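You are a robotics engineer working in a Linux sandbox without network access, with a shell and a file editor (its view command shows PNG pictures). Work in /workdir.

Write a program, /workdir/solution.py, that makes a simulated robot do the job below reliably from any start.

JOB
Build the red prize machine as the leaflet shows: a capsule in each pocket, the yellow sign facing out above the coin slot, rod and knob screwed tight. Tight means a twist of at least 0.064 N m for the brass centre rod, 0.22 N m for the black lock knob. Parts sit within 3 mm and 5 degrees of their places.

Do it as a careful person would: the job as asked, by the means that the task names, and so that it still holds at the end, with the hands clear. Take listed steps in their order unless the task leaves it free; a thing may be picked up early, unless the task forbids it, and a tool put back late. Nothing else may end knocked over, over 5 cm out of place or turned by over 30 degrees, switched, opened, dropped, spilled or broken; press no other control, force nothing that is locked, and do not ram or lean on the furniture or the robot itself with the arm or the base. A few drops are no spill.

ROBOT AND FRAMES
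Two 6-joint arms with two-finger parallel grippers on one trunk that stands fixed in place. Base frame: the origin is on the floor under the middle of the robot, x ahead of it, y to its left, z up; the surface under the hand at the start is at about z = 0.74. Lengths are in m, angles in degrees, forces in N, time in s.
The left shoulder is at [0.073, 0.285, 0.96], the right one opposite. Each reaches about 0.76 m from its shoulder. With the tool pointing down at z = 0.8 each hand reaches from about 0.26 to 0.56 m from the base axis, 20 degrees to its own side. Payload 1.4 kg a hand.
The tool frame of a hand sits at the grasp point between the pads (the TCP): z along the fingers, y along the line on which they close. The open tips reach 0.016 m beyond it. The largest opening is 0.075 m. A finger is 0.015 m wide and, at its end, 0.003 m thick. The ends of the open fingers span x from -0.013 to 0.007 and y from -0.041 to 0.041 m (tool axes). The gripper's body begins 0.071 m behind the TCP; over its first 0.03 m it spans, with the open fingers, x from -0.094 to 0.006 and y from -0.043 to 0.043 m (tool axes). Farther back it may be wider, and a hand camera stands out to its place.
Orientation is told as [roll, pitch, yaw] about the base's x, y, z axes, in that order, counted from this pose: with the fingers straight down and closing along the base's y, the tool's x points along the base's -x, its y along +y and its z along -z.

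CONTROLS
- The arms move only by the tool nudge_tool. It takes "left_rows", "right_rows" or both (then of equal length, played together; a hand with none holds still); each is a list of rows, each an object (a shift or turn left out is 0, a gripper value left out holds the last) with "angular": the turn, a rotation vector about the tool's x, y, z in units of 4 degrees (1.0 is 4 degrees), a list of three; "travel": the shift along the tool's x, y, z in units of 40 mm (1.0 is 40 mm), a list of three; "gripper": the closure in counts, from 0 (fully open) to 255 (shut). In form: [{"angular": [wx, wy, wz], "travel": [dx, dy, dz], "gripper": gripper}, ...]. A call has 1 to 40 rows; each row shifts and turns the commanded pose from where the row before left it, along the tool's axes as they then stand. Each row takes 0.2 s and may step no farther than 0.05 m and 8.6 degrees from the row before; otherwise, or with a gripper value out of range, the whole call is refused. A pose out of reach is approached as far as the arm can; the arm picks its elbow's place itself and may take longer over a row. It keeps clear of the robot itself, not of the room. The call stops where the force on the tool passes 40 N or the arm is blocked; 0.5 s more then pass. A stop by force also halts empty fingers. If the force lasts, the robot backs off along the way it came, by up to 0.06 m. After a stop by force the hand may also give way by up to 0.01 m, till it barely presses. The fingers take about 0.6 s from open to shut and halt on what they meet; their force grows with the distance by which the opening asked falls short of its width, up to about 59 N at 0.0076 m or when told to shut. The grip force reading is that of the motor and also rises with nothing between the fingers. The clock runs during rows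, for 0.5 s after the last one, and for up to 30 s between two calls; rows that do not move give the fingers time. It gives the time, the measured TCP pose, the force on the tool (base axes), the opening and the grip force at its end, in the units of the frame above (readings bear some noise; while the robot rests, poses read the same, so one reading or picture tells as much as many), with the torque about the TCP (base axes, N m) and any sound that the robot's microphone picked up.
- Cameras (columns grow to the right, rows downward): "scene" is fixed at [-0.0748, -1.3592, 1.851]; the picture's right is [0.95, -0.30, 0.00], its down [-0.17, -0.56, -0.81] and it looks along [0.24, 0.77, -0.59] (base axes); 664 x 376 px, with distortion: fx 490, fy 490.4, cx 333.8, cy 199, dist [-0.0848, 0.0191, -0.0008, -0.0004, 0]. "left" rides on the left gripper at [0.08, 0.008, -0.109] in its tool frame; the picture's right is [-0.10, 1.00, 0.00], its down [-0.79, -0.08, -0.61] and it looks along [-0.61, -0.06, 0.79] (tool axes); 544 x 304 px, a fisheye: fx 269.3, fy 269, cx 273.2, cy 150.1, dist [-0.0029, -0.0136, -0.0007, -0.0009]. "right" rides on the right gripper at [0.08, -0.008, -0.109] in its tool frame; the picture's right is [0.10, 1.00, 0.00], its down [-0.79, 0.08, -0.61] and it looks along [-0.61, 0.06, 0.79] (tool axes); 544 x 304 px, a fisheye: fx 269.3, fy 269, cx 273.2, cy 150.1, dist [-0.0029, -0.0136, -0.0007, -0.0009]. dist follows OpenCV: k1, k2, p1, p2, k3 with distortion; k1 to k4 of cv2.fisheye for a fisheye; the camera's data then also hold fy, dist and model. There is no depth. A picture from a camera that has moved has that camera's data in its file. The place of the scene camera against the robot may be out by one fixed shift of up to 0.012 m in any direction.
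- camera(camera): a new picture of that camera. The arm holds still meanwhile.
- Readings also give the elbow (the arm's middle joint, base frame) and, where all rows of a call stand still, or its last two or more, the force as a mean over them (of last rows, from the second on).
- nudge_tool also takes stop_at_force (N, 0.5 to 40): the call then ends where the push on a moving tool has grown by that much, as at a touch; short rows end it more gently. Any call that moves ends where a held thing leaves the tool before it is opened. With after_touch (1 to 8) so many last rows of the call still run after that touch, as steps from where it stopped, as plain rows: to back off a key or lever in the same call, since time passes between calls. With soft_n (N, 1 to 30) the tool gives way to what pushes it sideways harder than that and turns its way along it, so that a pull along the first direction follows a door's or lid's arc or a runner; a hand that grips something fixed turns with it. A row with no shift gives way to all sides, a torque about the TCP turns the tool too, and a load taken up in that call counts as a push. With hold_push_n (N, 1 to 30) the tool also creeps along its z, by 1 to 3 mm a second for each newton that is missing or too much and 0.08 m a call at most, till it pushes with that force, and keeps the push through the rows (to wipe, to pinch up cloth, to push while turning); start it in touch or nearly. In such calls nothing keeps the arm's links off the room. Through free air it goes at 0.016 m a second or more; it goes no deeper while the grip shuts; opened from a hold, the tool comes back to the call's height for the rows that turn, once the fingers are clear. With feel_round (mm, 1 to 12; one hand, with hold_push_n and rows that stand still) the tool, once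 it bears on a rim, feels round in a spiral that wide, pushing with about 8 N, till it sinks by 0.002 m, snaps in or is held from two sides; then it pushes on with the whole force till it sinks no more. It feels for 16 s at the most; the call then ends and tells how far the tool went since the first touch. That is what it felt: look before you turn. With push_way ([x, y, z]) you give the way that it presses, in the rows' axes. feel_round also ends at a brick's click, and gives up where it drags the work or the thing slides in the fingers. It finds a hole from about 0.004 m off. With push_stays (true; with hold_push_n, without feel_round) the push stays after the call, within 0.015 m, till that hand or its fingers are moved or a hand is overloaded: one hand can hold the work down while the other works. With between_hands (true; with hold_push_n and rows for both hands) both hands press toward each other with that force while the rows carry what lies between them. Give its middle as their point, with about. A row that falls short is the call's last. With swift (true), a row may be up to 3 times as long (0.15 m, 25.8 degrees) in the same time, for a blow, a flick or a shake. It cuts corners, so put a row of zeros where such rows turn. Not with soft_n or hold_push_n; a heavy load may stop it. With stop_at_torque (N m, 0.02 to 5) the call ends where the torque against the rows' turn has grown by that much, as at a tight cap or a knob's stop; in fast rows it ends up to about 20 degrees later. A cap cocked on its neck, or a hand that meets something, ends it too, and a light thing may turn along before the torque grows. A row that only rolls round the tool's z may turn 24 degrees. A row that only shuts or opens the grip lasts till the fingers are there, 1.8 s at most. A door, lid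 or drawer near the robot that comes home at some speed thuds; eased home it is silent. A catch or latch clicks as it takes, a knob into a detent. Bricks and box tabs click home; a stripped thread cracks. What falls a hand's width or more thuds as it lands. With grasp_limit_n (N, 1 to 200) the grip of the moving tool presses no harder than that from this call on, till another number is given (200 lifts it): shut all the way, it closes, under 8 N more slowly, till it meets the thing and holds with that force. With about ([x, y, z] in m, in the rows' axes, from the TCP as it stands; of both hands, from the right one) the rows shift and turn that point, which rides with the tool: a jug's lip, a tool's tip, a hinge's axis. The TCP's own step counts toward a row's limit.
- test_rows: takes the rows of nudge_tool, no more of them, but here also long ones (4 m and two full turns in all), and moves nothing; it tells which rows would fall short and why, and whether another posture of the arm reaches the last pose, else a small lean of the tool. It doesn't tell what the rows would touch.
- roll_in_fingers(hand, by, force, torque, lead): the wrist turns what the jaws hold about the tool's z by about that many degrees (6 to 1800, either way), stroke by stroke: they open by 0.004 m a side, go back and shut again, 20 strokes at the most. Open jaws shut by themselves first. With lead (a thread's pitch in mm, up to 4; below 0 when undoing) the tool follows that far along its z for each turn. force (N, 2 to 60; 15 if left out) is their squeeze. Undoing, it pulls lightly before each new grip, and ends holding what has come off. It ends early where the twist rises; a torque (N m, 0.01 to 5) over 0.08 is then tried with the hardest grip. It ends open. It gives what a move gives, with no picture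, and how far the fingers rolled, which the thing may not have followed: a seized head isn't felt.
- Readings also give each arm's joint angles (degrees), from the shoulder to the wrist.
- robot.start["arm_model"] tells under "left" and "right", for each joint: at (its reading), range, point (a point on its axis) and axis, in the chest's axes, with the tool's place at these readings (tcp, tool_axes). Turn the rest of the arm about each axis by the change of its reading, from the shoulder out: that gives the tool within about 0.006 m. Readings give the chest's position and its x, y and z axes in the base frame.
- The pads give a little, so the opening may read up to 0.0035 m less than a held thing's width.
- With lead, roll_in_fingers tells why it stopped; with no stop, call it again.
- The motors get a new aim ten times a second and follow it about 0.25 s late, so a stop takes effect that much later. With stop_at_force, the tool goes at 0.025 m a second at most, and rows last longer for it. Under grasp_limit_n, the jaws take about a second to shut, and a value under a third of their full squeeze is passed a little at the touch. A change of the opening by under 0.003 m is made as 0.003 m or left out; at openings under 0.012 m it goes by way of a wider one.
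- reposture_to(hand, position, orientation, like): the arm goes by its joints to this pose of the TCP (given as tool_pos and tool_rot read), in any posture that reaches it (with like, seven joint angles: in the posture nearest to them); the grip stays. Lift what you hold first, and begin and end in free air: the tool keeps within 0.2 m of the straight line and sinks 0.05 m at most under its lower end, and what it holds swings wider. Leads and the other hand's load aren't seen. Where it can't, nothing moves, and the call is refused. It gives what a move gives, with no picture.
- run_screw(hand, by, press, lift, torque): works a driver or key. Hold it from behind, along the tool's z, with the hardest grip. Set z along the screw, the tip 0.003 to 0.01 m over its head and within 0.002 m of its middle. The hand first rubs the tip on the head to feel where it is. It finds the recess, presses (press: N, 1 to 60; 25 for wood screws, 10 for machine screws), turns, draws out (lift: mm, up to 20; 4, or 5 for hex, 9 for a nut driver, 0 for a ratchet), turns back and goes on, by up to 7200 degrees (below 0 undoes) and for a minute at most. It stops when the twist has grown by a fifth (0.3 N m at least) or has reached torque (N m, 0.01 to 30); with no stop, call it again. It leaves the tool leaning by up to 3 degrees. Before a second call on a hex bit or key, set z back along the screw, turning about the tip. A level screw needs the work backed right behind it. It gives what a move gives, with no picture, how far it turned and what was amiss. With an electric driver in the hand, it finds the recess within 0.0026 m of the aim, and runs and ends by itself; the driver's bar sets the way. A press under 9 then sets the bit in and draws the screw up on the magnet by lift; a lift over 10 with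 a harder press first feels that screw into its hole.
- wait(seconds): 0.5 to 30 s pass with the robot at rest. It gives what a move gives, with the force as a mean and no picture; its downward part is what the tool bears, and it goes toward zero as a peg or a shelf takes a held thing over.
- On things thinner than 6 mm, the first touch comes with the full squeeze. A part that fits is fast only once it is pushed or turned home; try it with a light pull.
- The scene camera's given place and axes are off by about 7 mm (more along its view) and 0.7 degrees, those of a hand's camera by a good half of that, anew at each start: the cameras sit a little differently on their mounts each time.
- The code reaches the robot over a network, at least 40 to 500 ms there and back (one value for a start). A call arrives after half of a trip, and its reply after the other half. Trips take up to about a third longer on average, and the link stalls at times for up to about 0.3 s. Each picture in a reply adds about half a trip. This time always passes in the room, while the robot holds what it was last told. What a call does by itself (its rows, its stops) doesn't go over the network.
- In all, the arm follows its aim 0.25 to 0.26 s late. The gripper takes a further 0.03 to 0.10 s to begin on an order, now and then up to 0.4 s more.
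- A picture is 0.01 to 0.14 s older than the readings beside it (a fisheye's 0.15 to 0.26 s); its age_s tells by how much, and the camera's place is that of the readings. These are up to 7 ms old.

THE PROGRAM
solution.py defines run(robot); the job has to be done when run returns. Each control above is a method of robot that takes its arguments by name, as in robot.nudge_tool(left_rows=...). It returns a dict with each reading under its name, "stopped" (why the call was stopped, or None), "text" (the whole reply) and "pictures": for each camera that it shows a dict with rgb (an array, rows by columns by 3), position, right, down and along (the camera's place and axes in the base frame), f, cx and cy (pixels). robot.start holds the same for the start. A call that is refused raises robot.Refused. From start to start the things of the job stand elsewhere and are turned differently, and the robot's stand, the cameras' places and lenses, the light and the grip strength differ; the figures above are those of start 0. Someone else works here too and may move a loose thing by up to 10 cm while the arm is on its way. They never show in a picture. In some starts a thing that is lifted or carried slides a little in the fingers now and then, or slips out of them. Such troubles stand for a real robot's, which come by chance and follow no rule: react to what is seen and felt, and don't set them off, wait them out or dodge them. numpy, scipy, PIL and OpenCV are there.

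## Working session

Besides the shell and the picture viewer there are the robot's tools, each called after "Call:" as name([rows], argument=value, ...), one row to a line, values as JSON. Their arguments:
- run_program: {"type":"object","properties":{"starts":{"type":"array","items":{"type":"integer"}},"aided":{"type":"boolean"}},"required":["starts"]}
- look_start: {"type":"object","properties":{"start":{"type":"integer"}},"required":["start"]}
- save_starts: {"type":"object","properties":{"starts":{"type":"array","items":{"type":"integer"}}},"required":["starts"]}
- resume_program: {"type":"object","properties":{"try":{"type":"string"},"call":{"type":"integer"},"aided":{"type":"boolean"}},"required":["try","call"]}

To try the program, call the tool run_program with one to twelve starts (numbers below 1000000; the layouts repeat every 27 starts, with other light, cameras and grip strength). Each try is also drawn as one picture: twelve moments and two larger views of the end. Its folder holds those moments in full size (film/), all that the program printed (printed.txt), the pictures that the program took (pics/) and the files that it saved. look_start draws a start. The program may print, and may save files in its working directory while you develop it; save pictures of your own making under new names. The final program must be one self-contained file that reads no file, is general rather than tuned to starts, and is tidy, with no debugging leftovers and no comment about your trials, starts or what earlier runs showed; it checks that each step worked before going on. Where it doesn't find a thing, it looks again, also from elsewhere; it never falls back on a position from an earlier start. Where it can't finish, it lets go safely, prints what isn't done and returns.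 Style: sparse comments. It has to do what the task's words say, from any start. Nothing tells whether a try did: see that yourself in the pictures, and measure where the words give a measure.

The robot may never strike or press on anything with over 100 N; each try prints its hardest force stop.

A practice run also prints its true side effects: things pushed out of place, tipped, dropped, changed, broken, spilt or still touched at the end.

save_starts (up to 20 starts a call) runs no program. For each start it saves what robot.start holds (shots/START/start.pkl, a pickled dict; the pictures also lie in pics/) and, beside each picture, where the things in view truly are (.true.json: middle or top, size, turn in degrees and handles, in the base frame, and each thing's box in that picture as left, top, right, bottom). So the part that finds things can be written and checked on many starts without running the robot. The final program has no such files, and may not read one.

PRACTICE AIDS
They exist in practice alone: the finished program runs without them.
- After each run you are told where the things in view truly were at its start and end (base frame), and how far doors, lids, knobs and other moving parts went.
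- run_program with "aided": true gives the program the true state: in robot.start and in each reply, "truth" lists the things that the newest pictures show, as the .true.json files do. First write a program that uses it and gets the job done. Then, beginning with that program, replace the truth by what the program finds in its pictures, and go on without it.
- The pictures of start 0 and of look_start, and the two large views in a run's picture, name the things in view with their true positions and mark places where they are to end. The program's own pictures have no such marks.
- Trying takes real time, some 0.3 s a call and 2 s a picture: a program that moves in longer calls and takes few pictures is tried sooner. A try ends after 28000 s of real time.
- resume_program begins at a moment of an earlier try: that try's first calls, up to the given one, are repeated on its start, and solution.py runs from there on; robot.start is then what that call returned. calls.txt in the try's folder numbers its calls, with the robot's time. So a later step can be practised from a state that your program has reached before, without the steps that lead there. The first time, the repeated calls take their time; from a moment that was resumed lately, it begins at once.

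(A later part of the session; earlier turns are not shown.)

Call:
run_program(starts=[204,216,203,206,208,220,223], aided=true)

```text
start 204: the program ran to its end; ended at 3249 s after 1235 calls; force stops 0; side effects: none; picture: runs/041_start204/film.png
truly, at the start (base frame, m): prize machine base middle [0.482, 0.081, 0.791], turned 172.0 degrees; pocket wheel middle [0.584, 0.27, 0.758], turned -168.0 degrees; yellow capsule middle [0.435, 0.399, 0.76], turned -95.0 degrees; yellow capsule middle [0.431, 0.352, 0.76], turned -95.0 degrees; yellow capsule middle [0.427, 0.305, 0.76], turned -95.0 degrees; yellow capsule middle [0.423, 0.258, 0.76], turned -95.0 degrees; corner post middle [0.442, -0.082, 0.807], turned -124.0 degrees; corner post middle [0.422, -0.111, 0.807], turned -124.0 degrees; corner post middle [0.401, -0.141, 0.807], turned -124.0 degrees; corner post middle [0.381, -0.171, 0.807], turned -124.0 degrees; sign pane middle [0.574, -0.165, 0.795], turned -78.0 degrees; plain pane middle [0.609, -0.158, 0.795], turned -78.0 degrees; plain pane middle [0.644, -0.15, 0.795], turned -78.0 degrees; plain pane middle [0.68, -0.142, 0.795], turned -78.0 degrees; prize machine lid middle [0.58, 0.445, 0.754], turned 177.0 degrees; brass centre rod middle [0.361, -0.2, 0.811], turned -124.0 degrees
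truly, at the end (base frame, m): prize machine base middle [0.417, 0.047, 0.791], turned -178.0 degrees; pocket wheel middle [0.417, 0.036, 0.85], turned 91.0 degrees; yellow capsule middle [0.418, 0.066, 0.848], turned -156.0 degrees; yellow capsule middle [0.389, 0.036, 0.848], turned -122.0 degrees; yellow capsule middle [0.417, 0.007, 0.848], turned 129.0 degrees; yellow capsule middle [0.447, 0.037, 0.848], turned -176.0 degrees; corner post middle [0.423, -0.1, 0.783], turned -135.0 degrees; corner post middle [0.358, 0.091, 0.87], turned -88.0 degrees; corner post middle [0.477, -0.019, 0.87], turned 2.0 degrees; corner post middle [0.472, 0.095, 0.87], turned -88.0 degrees; sign pane middle [0.576, -0.165, 0.795], turned -78.0 degrees; plain pane middle [0.609, -0.158, 0.795], turned -78.0 degrees; plain pane middle [0.644, -0.15, 0.795], turned -78.0 degrees; plain pane middle [0.68, -0.142, 0.795], turned -78.0 degrees; prize machine lid middle [0.418, 0.035, 0.94], turned 92.0 degrees; brass centre rod middle [0.417, 0.036, 0.901], turned 17.0 degrees
[ck clear_away call 1235 t=3248 cpu=214]

start 216: the program ran to its end; ended at 876 s after 334 calls; force stops 0; side effects: none; picture: runs/041_start216/film.png
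truly, at the start (base frame, m): prize machine base middle [0.36, -0.057, 0.791], turned -20.0 degrees; pocket wheel middle [0.53, 0.053, 0.758], turned -73.0 degrees; yellow capsule middle [0.265, 0.257, 0.76], turned -61.0 degrees; yellow capsule middle [0.288, 0.216, 0.76], turned -61.0 degrees; yellow capsule middle [0.311, 0.175, 0.76], turned -61.0 degrees; yellow capsule middle [0.334, 0.134, 0.76], turned -61.0 degrees; corner post middle [0.311, -0.196, 0.807], turned -90.0 degrees; corner post middle [0.311, -0.232, 0.807], turned -90.0 degrees; corner post middle [0.311, -0.268, 0.807], turned -90.0 degrees; corner post middle [0.311, -0.304, 0.807], turned -90.0 degrees; sign pane middle [0.523, -0.191, 0.795], turned -118.0 degrees; plain pane middle [0.554, -0.208, 0.795], turned -118.0 degrees; plain pane middle [0.586, -0.225, 0.795], turned -118.0 degrees; plain pane middle [0.618, -0.242, 0.795], turned -118.0 degrees; prize machine lid middle [0.504, 0.358, 0.754], turned -21.0 degrees; brass centre rod middle [0.311, -0.34, 0.811], turned -90.0 degrees
truly, at the end (base frame, m): prize machine base middle [0.311, -0.034, 0.791], turned -90.0 degrees; pocket wheel middle [0.322, -0.034, 0.85], turned 180.0 degrees; yellow capsule middle [0.213, 0.197, 0.753], turned 33.0 degrees; yellow capsule middle [0.294, -0.034, 0.848], turned -62.0 degrees; yellow capsule middle [0.322, -0.004, 0.848], turned 66.0 degrees; yellow capsule middle [0.351, -0.035, 0.848], turned -120.0 degrees; corner post middle [0.311, -0.196, 0.807], turned -90.0 degrees; corner post middle [0.311, -0.232, 0.807], turned -90.0 degrees; corner post middle [0.311, -0.268, 0.807], turned -90.0 degrees; corner post middle [0.311, -0.304, 0.807], turned -90.0 degrees; sign pane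 middle [0.523, -0.191, 0.795], turned -118.0 degrees; plain pane middle [0.554, -0.208, 0.795], turned -118.0 degrees; plain pane middle [0.586, -0.225, 0.795], turned -118.0 degrees; plain pane middle [0.618, -0.242, 0.795], turned -118.0 degrees; prize machine lid middle [0.504, 0.358, 0.754], turned -21.0 degrees; brass centre rod middle [0.311, -0.34, 0.811], turned -90.0 degrees
RuntimeError: out of time

start 203: the program ran to its end; ended at 3144 s after 1186 calls; force stops 0; side effects: none; picture: runs/041_start203/film.png
truly, at the start (base frame, m): prize machine base middle [0.408, -0.048, 0.791], turned -91.0 degrees; pocket wheel middle [0.445, 0.115, 0.758], turned -100.0 degrees; yellow capsule middle [0.317, 0.261, 0.76], turned -96.0 degrees; yellow capsule middle [0.312, 0.215, 0.76], turned -96.0 degrees; yellow capsule middle [0.307, 0.168, 0.76], turned -96.0 degrees; yellow capsule middle [0.302, 0.121, 0.76], turned -96.0 degrees; corner post middle [0.281, -0.223, 0.807], turned -73.0 degrees; corner post middle [0.291, -0.257, 0.807], turned -73.0 degrees; corner post middle [0.301, -0.292, 0.807], turned -73.0 degrees; corner post middle [0.311, -0.326, 0.807], turned -73.0 degrees; sign pane middle [0.452, -0.32, 0.795], turned -76.0 degrees; plain pane middle [0.487, -0.311, 0.795], turned -76.0 degrees; plain pane middle [0.522, -0.303, 0.795], turned -76.0 degrees; plain pane middle [0.557, -0.294, 0.795], turned -76.0 degrees; prize machine lid middle [0.488, 0.294, 0.754], turned -69.0 degrees; brass centre rod middle [0.322, -0.361, 0.811], turned -73.0 degrees
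truly, at the end (base frame, m): prize machine base middle [0.386, -0.086, 0.791], turned -11.0 degrees; pocket wheel middle [0.388, -0.075, 0.85], turned 169.0 degrees; yellow capsule middle [0.383, -0.105, 0.848], turned -77.0 degrees; yellow capsule middle [0.359, -0.069, 0.848], turned 11.0 degrees; yellow capsule middle [0.183, 0.117, 0.753], turned -48.0 degrees; yellow capsule middle [0.394, -0.045, 0.848], turned -132.0 degrees; corner post middle [0.24, -0.198, 0.802], turned -74.0 degrees; corner post middle [0.434, -0.141, 0.87], turned -11.0 degrees; corner post middle [0.343, -0.008, 0.87], turned 79.0 degrees; corner post middle [0.455, -0.029, 0.87], turned 79.0 degrees; sign pane middle [0.454, -0.319, 0.795], turned -76.0 degrees; plain pane middle [0.487, -0.311, 0.795], turned -76.0 degrees; plain pane middle [0.522, -0.303, 0.795], turned -76.0 degrees; plain pane middle [0.557, -0.294, 0.795], turned -76.0 degrees; prize machine lid middle [0.389, -0.075, 0.94], turned 169.0 degrees; brass centre rod middle [0.388, -0.075, 0.901], turned -105.0 degrees
[ck clear_away call 1186 t=3144 cpu=338]

start 206: the program ran to its end; ended at 2389 s after 990 calls; force stops 0; side effects: none; picture: runs/041_start206/film.png
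truly, at the start (base frame, m): prize machine base middle [0.441, -0.103, 0.791], turned 166.0 degrees; pocket wheel middle [0.539, 0.078, 0.758], turned -32.0 degrees; yellow capsule middle [0.397, 0.206, 0.76], turned -81.0 degrees; yellow capsule middle [0.404, 0.16, 0.76], turned -81.0 degrees; yellow capsule middle [0.411, 0.113, 0.76], turned -81.0 degrees; yellow capsule middle [0.418, 0.067, 0.76], turned -81.0 degrees; corner post middle [0.408, -0.304, 0.807], turned -78.0 degrees; corner post middle [0.416, -0.339, 0.807], turned -78.0 degrees; corner post middle [0.423, -0.374, 0.807], turned -78.0 degrees; corner post middle [0.431, -0.41, 0.807], turned -78.0 degrees; sign pane middle [0.602, -0.276, 0.795], turned -93.0 degrees; plain pane middle [0.638, -0.278, 0.795], turned -93.0 degrees; plain pane middle [0.674, -0.281, 0.795], turned -93.0 degrees; plain pane middle [0.709, -0.283, 0.795], turned -93.0 degrees; prize machine lid middle [0.597, 0.284, 0.754], turned -107.0 degrees; brass centre rod middle [0.438, -0.445, 0.811], turned -78.0 degrees
truly, at the end (base frame, m): prize machine base middle [0.439, -0.147, 0.791], turned 76.0 degrees; pocket wheel middle [0.429, -0.144, 0.85], turned -106.0 degrees; yellow capsule middle [0.42, -0.172, 0.848], turned -171.0 degrees; yellow capsule middle [0.458, -0.154, 0.848], turned 176.0 degrees; yellow capsule middle [0.4, -0.136, 0.848], turned 5.0 degrees; yellow capsule middle [0.438, -0.116, 0.848], turned -74.0 degrees; corner post middle [0.387, -0.076, 0.87], turned 76.0 degrees; corner post middle [0.489, -0.3, 0.747], turned -30.0 degrees; corner post middle [0.471, -0.213, 0.87], turned 76.0 degrees; corner post middle [0.498, -0.103, 0.87], turned -14.0 degrees; sign pane middle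 [0.602, -0.276, 0.795], turned -93.0 degrees; plain pane middle [0.638, -0.278, 0.795], turned -93.0 degrees; plain pane middle [0.674, -0.281, 0.795], turned -93.0 degrees; plain pane middle [0.709, -0.283, 0.795], turned -93.0 degrees; prize machine lid middle [0.429, -0.145, 0.94], turned 166.0 degrees; brass centre rod middle [0.429, -0.144, 0.901], turned 109.0 degrees
[ck clear_away call 990 t=2389 cpu=180]

start 208: the program ran to its end; ended at 3835 s after 1420 calls; force stops 0; side effects: none; picture: runs/041_start208/film.png
truly, at the start (base frame, m): prize machine base middle [0.465, -0.042, 0.791], turned 97.0 degrees; pocket wheel middle [0.536, 0.115, 0.758], turned -160.0 degrees; yellow capsule middle [0.392, 0.305, 0.76], turned -125.0 degrees; yellow capsule middle [0.364, 0.267, 0.76], turned -125.0 degrees; yellow capsule middle [0.337, 0.229, 0.76], turned -125.0 degrees; yellow capsule middle [0.31, 0.191, 0.76], turned -125.0 degrees; corner post middle [0.304, -0.194, 0.807], turned -74.0 degrees; corner post middle [0.314, -0.229, 0.807], turned -74.0 degrees; corner post middle [0.325, -0.263, 0.807], turned -74.0 degrees; corner post middle [0.335, -0.298, 0.807], turned -74.0 degrees; sign pane middle [0.454, -0.238, 0.795], turned -109.0 degrees; plain pane middle [0.489, -0.25, 0.795], turned -109.0 degrees; plain pane middle [0.523, -0.261, 0.795], turned -109.0 degrees; plain pane middle [0.557, -0.273, 0.795], turned -109.0 degrees; prize machine lid middle [0.555, 0.338, 0.754], turned -14.0 degrees; brass centre rod middle [0.345, -0.333, 0.811], turned -74.0 degrees
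truly, at the end (base frame, m): prize machine base middle [0.35, -0.04, 0.791], turned 177.0 degrees; pocket wheel middle [0.35, -0.051, 0.85], turned 178.0 degrees; yellow capsule middle [0.408, 0.314, 0.757], turned 46.0 degrees; yellow capsule middle [0.303, 0.37, 0.753], turned -127.0 degrees; yellow capsule middle [0.381, 0.176, 0.753], turned 30.0 degrees; yellow capsule middle [0.35, -0.022, 0.848], turned -124.0 degrees; corner post middle [0.36, -0.146, 0.747], turned -91.0 degrees; corner post middle [0.295, 0.008, 0.87], turned 88.0 degrees; corner post middle [0.404, -0.111, 0.87], turned 177.0 degrees; corner post middle [0.409, 0.003, 0.87], turned -2.0 degrees; sign pane middle [0.454, -0.238, 0.795], turned -109.0 degrees; plain pane middle [0.489, -0.25, 0.795], turned -109.0 degrees; plain pane middle [0.523, -0.261, 0.795], turned -109.0 degrees; plain pane middle [0.551, -0.271, 0.795], turned -109.0 degrees; prize machine lid middle [0.35, -0.052, 0.94], turned -92.0 degrees; brass centre rod middle [0.333, -0.343, 0.811], turned -74.0 degrees
[ck clear_away call 1420 t=3835 cpu=303]

start 220: the program ran to its end; ended at 2937 s after 1226 calls; force stops 0; side effects: none; picture: runs/041_start220/film.png
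truly, at the start (base frame, m): prize machine base middle [0.341, 0.001, 0.791], turned 174.0 degrees; pocket wheel middle [0.578, 0.12, 0.758], turned -56.0 degrees; yellow capsule middle [0.414, 0.301, 0.76], turned -109.0 degrees; yellow capsule middle [0.399, 0.257, 0.76], turned -109.0 degrees; yellow capsule middle [0.383, 0.212, 0.76], turned -109.0 degrees; yellow capsule middle [0.367, 0.168, 0.76], turned -109.0 degrees; corner post middle [0.323, -0.167, 0.807], turned -65.0 degrees; corner post middle [0.338, -0.199, 0.807], turned -65.0 degrees; corner post middle [0.353, -0.232, 0.807], turned -65.0 degrees; corner post middle [0.368, -0.265, 0.807], turned -65.0 degrees; sign pane middle [0.492, -0.233, 0.795], turned -94.0 degrees; plain pane middle [0.528, -0.236, 0.795], turned -94.0 degrees; plain pane middle [0.564, -0.239, 0.795], turned -94.0 degrees; plain pane middle [0.6, -0.242, 0.795], turned -94.0 degrees; prize machine lid middle [0.542, 0.45, 0.754], turned -27.0 degrees; brass centre rod middle [0.383, -0.297, 0.811], turned -65.0 degrees
truly, at the end (base frame, m): prize machine base middle [0.341, 0.001, 0.791], turned 174.0 degrees; pocket wheel middle [0.34, -0.01, 0.85], turned 174.0 degrees; yellow capsule middle [0.302, 0.221, 0.753], turned -23.0 degrees; yellow capsule middle [0.337, -0.04, 0.848], turned -114.0 degrees; yellow capsule middle [0.343, 0.019, 0.848], turned 61.0 degrees; yellow capsule middle [0.37, -0.012, 0.848], turned -95.0 degrees; corner post middle [0.391, -0.073, 0.87], turned -96.0 degrees; corner post middle [0.29, 0.053, 0.87], turned 84.0 degrees; corner post middle [0.347, -0.259, 0.783], turned -147.0 degrees; corner post middle [0.403, 0.041, 0.87], turned 84.0 degrees; sign pane middle [0.494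, -0.233, 0.795], turned -95.0 degrees; plain pane middle [0.528, -0.236, 0.795], turned -95.0 degrees; plain pane middle [0.564, -0.239, 0.795], turned -95.0 degrees; plain pane middle [0.6, -0.242, 0.795], turned -95.0 degrees; prize machine lid middle [0.341, -0.01, 0.94], turned -96.0 degrees; brass centre rod middle [0.34, -0.01, 0.901], turned 151.0 degrees
[ck clear_away call 1226 t=2937 cpu=220]

start 223: the program ran to its end; ended at 2251 s after 958 calls; force stops 0; side effects: pm knob on the floor; picture: runs/041_start223/film.png
truly, at the start (base frame, m): prize machine base middle [0.438, 0.042, 0.791], turned -172.0 degrees; pocket wheel middle [0.661, 0.088, 0.758], turned -82.0 degrees; yellow capsule middle [0.465, 0.349, 0.76], turned -110.0 degrees; yellow capsule middle [0.45, 0.304, 0.76], turned -110.0 degrees; yellow capsule middle [0.434, 0.26, 0.76], turned -110.0 degrees; yellow capsule middle [0.418, 0.216, 0.76], turned -110.0 degrees; corner post middle [0.356, -0.106, 0.807], turned -91.0 degrees; corner post middle [0.355, -0.142, 0.807], turned -91.0 degrees; corner post middle [0.354, -0.178, 0.807], turned -91.0 degrees; corner post middle [0.354, -0.214, 0.807], turned -91.0 degrees; sign pane middle [0.47, -0.144, 0.795], turned -117.0 degrees; plain pane middle [0.502, -0.161, 0.795], turned -117.0 degrees; plain pane middle [0.534, -0.177, 0.795], turned -117.0 degrees; plain pane middle [0.566, -0.194, 0.795], turned -117.0 degrees; prize machine lid middle [0.613, 0.34, 0.754], turned 161.0 degrees; brass centre rod middle [0.353, -0.25, 0.811], turned -91.0 degrees
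truly, at the end (base frame, m): prize machine base middle [0.445, -0.213, 0.84], turned 148.0 degrees; pocket wheel middle [0.412, -0.263, 0.834], turned 148.0 degrees; yellow capsule middle [0.466, -0.446, 0.753], turned -31.0 degrees; corner post middle [0.37, -0.254, 0.904], turned -31.0 degrees; corner post middle [0.301, -0.203, 0.747], turned 80.0 degrees; corner post middle [0.463, -0.312, 0.877], turned 166.0 degrees; sign pane middle [0.538, -0.197, 0.795], turned -115.0 degrees; plain pane middle [0.563, -0.209, 0.795], turned -115.0 degrees; plain pane middle [0.596, -0.225, 0.795], turned -115.0 degrees; plain pane middle [0.629, -0.24, 0.795], turned -115.0 degrees; prize machine lid middle [0.366, -0.341, 0.843], turned -27.0 degrees; brass centre rod middle [0.386, -0.306, 0.839], turned 78.0 degrees; black lock knob middle [1.81, -0.118, 0.009], turned -96.0 degrees; post holder middle [0.325, -0.297, 0.758], turned -98.0 degrees; capsule tray middle [0.442, 0.282, 0.744], turned -110.0 degrees
[ck clear_away call 958 t=2251 cpu=163]
```

```bash
cd /workdir; cp dev/final_039.py solution.py; for d in runs/041_*; do echo "== $d"; grep -E "DROP|FAKE|DONE|FAIL|trouble|stray|Error|fetch" $d/log.txt | grep -v "slipped out" | python3 -c "
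import sys,re
out=[];p=False
for l in sys.stdin:
    l=l.strip()
    if 'DROP' in l or 'FAKE' in l: p=True
    if not p and not ('trouble' in l or 'FAIL' in l or 'Error' in l): continue
    m=re.match(r'#(\d+) stray \d+ \[(\S*?)[ \]]',l)
    if m: l='['+m.group(2)+('' if 'err' in l or not m.group(2) else '?')+']'
    elif 'fetch' in l: l='f'+l.split()[-1]
    out.append(l.replace('trouble ','T:'))
    if 'DONE' in l or 'FAIL' in l or 'Error' in l: print(' '.join(out)[:420]); out=[]; p=False
print(' '.join(out)[:400])"; done
```

```text
== runs/041_start203
#186 DROP capsule tilt 35 [0.34@90] [0.34@90] f120 #211 T:no way for the left arm [0.44@90] [] [0.56@90] [0.30@180] f140 #241 T:the capsule is not under the hand [0.42@180] [0.31@90] f110 #258 T:the capsule is not under the hand [] [0.36@90] [0.33@90] f130 #284 T:no way for the left arm #284 FAIL capsule: no way for the left arm
#301 DROP capsule tilt 42 [0.66@90] [0.38@90] f130 [0.57@90] [0.59@90] f80 #377 DONE capsule
FAKE MOVE #382 T:the capsule is not to be seen [0.56@0] [0.59@0] f20 #425 DONE capsule
#436 DROP rod tilt 7 [0.67@90] [0.66@91] f130 [0.71@91] [0.70@91] f90 f20 #645 DONE rod
#687 DROP post tilt 15 [0.74@89] [0.76@90] f120 [0.58@98?] [0.52@90?] #732 T:no hold on the fallen post [0.58@89?] [] [0.84@90] [0.76@90] f80 #812 DONE post
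#859 DROP post tilt 5 [0.54@91?] [] [] [0.53@94?] [0.46@83?] f70 #898 T:the post is not under the hand [0.53@94?] [] [] [0.52@84?] [] #926 T:the post is not to be seen [0.50@97?] [] [0.54@86?] [] [0.56@92?] [] f80 #961 T:the post is not under the hand [0.47@89?] [0.49@75?] f70 #982 T:the fingers missed the post #982 FAIL post: the fingers missed the post
#1038 DROP knob tilt 45 [0.76@0?] [0.70@0?] f20 #1181 DONE knob

== runs/041_start204
#274 DROP capsule tilt 36 [0.45@0] [0.44@0] f10 #317 DONE capsule
FAKE MOVE #322 T:the capsule is not to be seen [0.53@0] [0.48@0] f10 #360 DONE capsule
#372 DROP capsule tilt 57 [0.59@90] [0.56@90] f80 #418 DONE capsule
#430 DROP rod tilt 15 [0.73@89] [0.69@90] f80 f20 #587 DONE rod
#691 DROP post tilt 19 [0.70@90] [0.78@90] f80 #719 T:the fingers missed the post [0.67@90] [0.77@90] f110 #745 T:the fingers missed the post [0.75@90] [0.73@90] f90 [0.74@90] [0.76@90] f70 #832 DONE post
#877 DROP post tilt 11 [0.53@70?] [] [] [0.68@90?] [] #913 T:the post is not to be seen [0.49@104?] [0.58@91?] [] [0.60@102?] [] #947 T:the post is not to be seen [0.47@112?] [] [0.51@115?] [0.44@90?] #968 T:no hold on the fallen post [0.49@91?] [] [0.51@92?] [] [0.56@78?] [0.55@90?] #1000 T:no hold on the fallen post #1000 FAIL post: no hold on the fallen post
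#1049 DROP knob tilt 105 [0.60@90?] [0.65@90] f120 [0.61@90?] [0.70@90?] f90 f30 #1230 DONE knob

== runs/041_start206
#256 DROP capsule tilt 51 [0.65@90] [0.55@90] f70 #307 DONE capsule
FAKE MOVE #312 T:the capsule is not to be seen [0.58@0] [0.43@0] f30 #357 DONE capsule
#368 DROP capsule tilt 51 [0.63@0] [0.56@0] f30 #419 DONE capsule
#431 DROP rod tilt 20 [0.63@91] [0.71@89] f40 f20 #581 DONE rod
#628 DROP post tilt 13 [0.49@74?] [] [] [0.70@114?] [] f30 #666 T:the post is not under the hand [] [0.45@63?] [] [] #698 T:the post is not to be seen [] [] [] f10 #721 T:the post is not under the hand [0.54@91?] [] [] [0.29@64?] [] #753 T:the post is not to be seen #753 FAIL post: the post is not to be seen
#765 T:the post is not under the hand #807 DROP post tilt 10 [0.77@91] [0.86@90] f70 #859 DONE post
#937 DROP knob tilt 75 [0.65@180?] [0.61@180?] #951 T:no hold on the fallen knob [0.60@180?] [0.54@180?] #961 T:no hold on the fallen knob [0.53@0?] [0.59@180?] #971 T:no hold on the fallen knob [0.63@180?] [0.53@180?] #981 T:no hold on the fallen knob #981 FAIL knob: no hold on the fallen knob

== runs/041_start208
#192 DROP capsule tilt 42 [0.50@90] [0.49@90] f70 #228 T:no way for the left arm [0.48@90] [0.50@90] f70 #272 T:no way for the left arm [0.49@90] [0.57@90] f70 #319 T:no way for the left arm [0.48@90] [0.53@90] #343 T:no hold on the capsule brings it to its place #343 FAIL capsule: no hold on the capsule brings it to its place
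#358 DROP capsule tilt 46 [0.46@90] [0.52@90] f100 [0.57@90] [0.58@90] f70 #424 T:no way for the left arm [0.58@90] [0.54@90] f60 #460 T:the fingers missed the capsule [0.51@90] [0.52@90] f110 [0.52@90] [0.54@90] f70 #527 T:no way for the left arm [0.50@90] [0.52@90] f70 #569 FAIL capsule: too long
#595 DROP capsule tilt 35 [0.57@90] [0.48@90] f70 #629 T:no way for the left arm [0.55@90] [0.47@90] f60 #807 FAIL capsule: too long
#834 DROP rod tilt 10 [0.54@113?] [] [] [] #866 T:the rod is not to be seen [0.57@102?] [] [0.48@90?] [] [] #902 T:the rod is not to be seen [0.51@66?] [0.39@75?] #912 T:no hold on the fallen rod [0.36@80?] [] [0.46@63?] [] [0.36@81?] [] #945 T:the rod is not to be seen #945 FAIL rod: the rod is not to be seen
#1000 DROP post tilt 15 [0.77@90] [0.74@90] f60 [0.59@91?] [0.56@95?] #1046 T:no hold on the fallen post [0.59@90?] [0.49@91?] #1058 T:no hold on the fallen post [0.68@90] [0.78@90] f40 #1099 DONE post
#1148 DROP post tilt 11 [0.66@79] [0.85@90] #1160 T:no hold on the fallen post [0.75@87] [0.82@90] #1168 T:no hold on the fallen post [0.76@90] [0.83@90] #1178 T:no hold on the fallen post [0.58@79] [0.82@90] #1186 T:no hold on the fallen post #1186 FAIL post: no hold on the fallen post
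#1259 T:no hold on the knob brings it to its place #1297 T:no hold on the knob brings it to its place #1335 T:no hold on the knob brings it to its place #1372 T:no hold on the knob brings it to its place #1411 T:no hold on the knob brings it to its place #1411 FAIL knob: no hold on the knob brings it to its place

== runs/041_start216
#182 DROP capsule tilt 36 [0.59@90] [0.55@90] f80 #229 DONE capsule
FAKE MOVE #234 T:the capsule is not to be seen [0.47@0] [0.49@0] f10 #274 DONE capsule
#286 DROP capsule tilt 43 [] [0.53@90] [0.52@90] #306 T:no hold on the fallen capsule [0.49@90] [0.50@90] #320 T:no hold on the fallen capsule [0.34@90] [0.56@90] if time.time() - T0 > 62 * 60 or time.process_time() > 900: raise RuntimeError('out of time')
RuntimeError: out of time

== runs/041_start220
#170 DROP capsule tilt 44 [0.49@90] [0.56@90] f100 [0.57@90] [0.51@90] f80 #240 DONE capsule
FAKE MOVE #245 T:the capsule is not to be seen [0.40@0] [0.45@0] f10 #283 DONE capsule
#294 DROP capsule tilt 66 [0.55@90] [0.54@90] f70 #330 T:no way for the left arm [0.43@90] [0.51@90] f70 #375 T:no way for the left arm [0.50@90] [0.52@90] f60 #504 FAIL capsule: too long
#532 DROP rod tilt 12 [0.66@91] [0.76@90] f80 #585 T:the right arm does not reach [0.74@87] [0.78@89] f60 f20 #751 DONE rod
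#797 DROP post tilt 16 [0.64@113?] [] [0.55@91?] [] [0.57@91?] [0.50@90?] #835 T:no hold on the fallen post [] [] [] #853 T:no hold on the post brings it to its place [] [] [0.45@89?] [] #879 T:no hold on the post brings it to its place [] [0.65@74?] [] [0.44@97?] [0.46@97?] #910 T:the post is not to be seen #910 FAIL post: the post is not to be seen
#925 DROP post tilt 4 [0.65@91] [0.77@90] f70 #1084 DONE post
#1155 T:no way for the right arm #1179 DROP knob tilt 49 [0.85@180?] [0.77@180?] #1193 T:no hold on the fallen knob [0.85@180?] [0.79@180?] #1205 T:no hold on the fallen knob [0.84@180?] [0.76@180?] #1217 T:no hold on the fallen knob #1217 FAIL knob: no hold on the fallen knob

== runs/041_start223
#184 DROP capsule tilt 43 [0.57@90] [0.59@90] f80 #224 DONE capsule
FAKE MOVE #229 T:the capsule is not to be seen [0.64@0] [0.60@0] f10 #267 DONE capsule
#279 DROP capsule tilt 36 [0.62@0] [0.50@0] f10 #321 DONE capsule
#332 DROP rod tilt 8 [0.72@90] [0.73@90] f80 f20 #493 DONE rod
#534 DROP post tilt 9 [0.82@84] [0.77@90] #548 T:no hold on the fallen post [0.67@90] [0.78@90] #560 T:no hold on the fallen post [0.69@91] [0.83@90] #570 T:no hold on the fallen post [0.80@90] [0.76@90] #580 T:no hold on the fallen post #580 FAIL post: no hold on the fallen post
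#598 DROP post tilt 14 [0.62@82] [0.80@90] f70 [0.71@90] [0.75@90] f40 #662 DONE post
#742 DROP knob tilt 94 [] [0.42@90?] [] [] #792 T:the knob is not to be seen [] [] [] #832 T:the knob is not to be seen [] [] [] #902 T:the knob is not to be seen [] [] [] #948 T:the knob is not to be seen #948 FAIL knob: the knob is not to be seen
```

```bash
cd /workdir; ls; ls runs | tail -20; ls runs/041_start223; wc -l src/*; tail -60 runs/041_start223/printed.txt | cut -c1-220
```

```text
__pycache__
dev
pics
runs
shots
solution.py
src
start0
tools_show.py
039_start216
039_start220
039_start223
039_start226
039_start228
040_start203
040_start204
040_start206
040_start207
040_start208
040_start216
040_start220
040_start223
041_start203
041_start204
041_start206
041_start208
041_start216
041_start220
041_start223
calls.txt
ck_capsules.pkl
ck_clear_away.pkl
ck_knob.pkl
ck_lid.pkl
ck_posts.pkl
ck_prepare.pkl
ck_rod.pkl
ck_wheel.pkl
f0054_spot.jpg
f0056_confirm.jpg
f0060_confirm.jpg
f0082_base.jpg
f0103_confirm.jpg
f0109_confirm.jpg
f0121_hover.jpg
f0128_hover.jpg
f0131_hover.jpg
f0134_hover.jpg
f0141_inspect.jpg
f0141_wide.jpg
f0144_confirm.jpg
f0144_holder.jpg
f0147_confirm.jpg
f0147_holder.jpg
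f0156_hover.jpg
f0161_hover.jpg
f0166_hover.jpg
f0173_inspect.jpg
f0173_wide.jpg
f0176_confirm.jpg
f0176_holder.jpg
f0179_confirm.jpg
f0179_holder.jpg
f0192_stray.jpg
f0196_stray.jpg
f0198_confirm.jpg
f0201_confirm.jpg
f0210_hover.jpg
f0214_hover.jpg
f0217_hover.jpg
f0224_inspect.jpg
f0224_wide.jpg
f0227_confirm.jpg
f0227_holder.jpg
f0229_confirm.jpg
f0229_holder.jpg
f0235_stray.jpg
f0241_stray.jpg
f0243_confirm.jpg
f0246_confirm.jpg
f0256_hover.jpg
f0260_hover.jpg
f0267_inspect.jpg
f0267_wide.jpg
f0270_confirm.jpg
f0270_holder.jpg
f0273_confirm.jpg
f0273_holder.jpg
f0287_stray.jpg
f0293_stray.jpg
f0295_confirm.jpg
f0298_confirm.jpg
f0308_hover.jpg
f0314_hover.jpg
f0321_inspect.jpg
f0321_wide.jpg
f0324_confirm.jpg
f0324_holder.jpg
f0327_confirm.jpg
f0327_holder.jpg
f0340_stray.jpg
f0346_stray.jpg
f0348_confirm.jpg
f0351_confirm.jpg
f0362_hover.jpg
f0369_hover.jpg
f0373_hover.jpg
f0382_confirm.jpg
f0385_confirm.jpg
f0493_inspect.jpg
f0493_wide.jpg
f0496_confirm.jpg
f0496_holder.jpg
f0500_confirm.jpg
f0500_holder.jpg
f0510_hover.jpg
f0515_hover.jpg
f0523_inspect.jpg
f0523_wide.jpg
f0526_confirm.jpg
f0526_holder.jpg
f0529_confirm.jpg
f0529_holder.jpg
f0540_stray.jpg
f0548_stray.jpg
f0554_stray.jpg
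f0560_stray.jpg
f0564_stray.jpg
f0570_stray.jpg
f0574_stray.jpg
f0580_stray.jpg
f0588_confirm.jpg
f0588_holder.jpg
f0591_confirm.jpg
f0591_holder.jpg
f0602_stray.jpg
f0608_stray.jpg
f0610_confirm.jpg
f0613_confirm.jpg
f0628_stray.jpg
f0634_stray.jpg
f0636_confirm.jpg
f0639_confirm.jpg
f0650_hover.jpg
f0654_hover.jpg
f0662_inspect.jpg
f0662_wide.jpg
f0665_confirm.jpg
f0665_holder.jpg
f0668_confirm.jpg
f0668_holder.jpg
f0677_hover.jpg
f0684_hover.jpg
f0689_hover.jpg
f0697_inspect.jpg
f0697_wide.jpg
f0700_confirm.jpg
f0704_confirm.jpg
f0714_hover.jpg
f0719_hover.jpg
f0722_hover.jpg
f0731_inspect.jpg
f0731_wide.jpg
f0734_confirm.jpg
f0737_confirm.jpg
f0756_stray.jpg
f0770_confirm.jpg
f0774_spot.jpg
f0778_spot.jpg
f0792_spot.jpg
f0810_confirm.jpg
f0814_spot.jpg
f0818_spot.jpg
f0832_spot.jpg
f0852_confirm.jpg
f0856_spot.jpg
f0860_spot.jpg
f0874_spot.jpg
f0876_confirm.jpg
f0885_spot.jpg
f0924_confirm.jpg
f0929_spot.jpg
f0933_spot.jpg
f0948_spot.jpg
film
film.png
log.txt
pics
play.pkl
printed.txt
s0121.pkl
s0156.pkl
s0210.pkl
s0256.pkl
s0308.pkl
s0362.pkl
s0510.pkl
s0650.pkl
s0677.pkl
s0714.pkl
solution.py
t0192.pkl
t0196.pkl
t0235.pkl
t0241.pkl
t0287.pkl
t0293.pkl
t0340.pkl
t0346.pkl
t0540.pkl
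t0548.pkl
t0554.pkl
t0560.pkl
t0564.pkl
t0570.pkl
t0574.pkl
t0580.pkl
t0602.pkl
t0608.pkl
t0628.pkl
t0634.pkl
t0750.pkl
t0756.pkl
t0762.pkl
t0768.pkl
t0798.pkl
t0804.pkl
t0808.pkl
t0838.pkl
t0844.pkl
t0850.pkl
t0909.pkl
t0915.pkl
t0921.pkl
   106 src/a_head.py
   139 src/b_kin.py
   413 src/c_vis.py
   115 src/c_wfind.py
    93 src/d_parts.py
    50 src/d_robot.py
   154 src/e_room.py
   277 src/f_rig.py
   219 src/g_find.py
   472 src/h_work.py
   296 src/i_move.py
   169 src/j_job.py
  2503 total
[ck clear_away call 958 t=2251 cpu=163]
```

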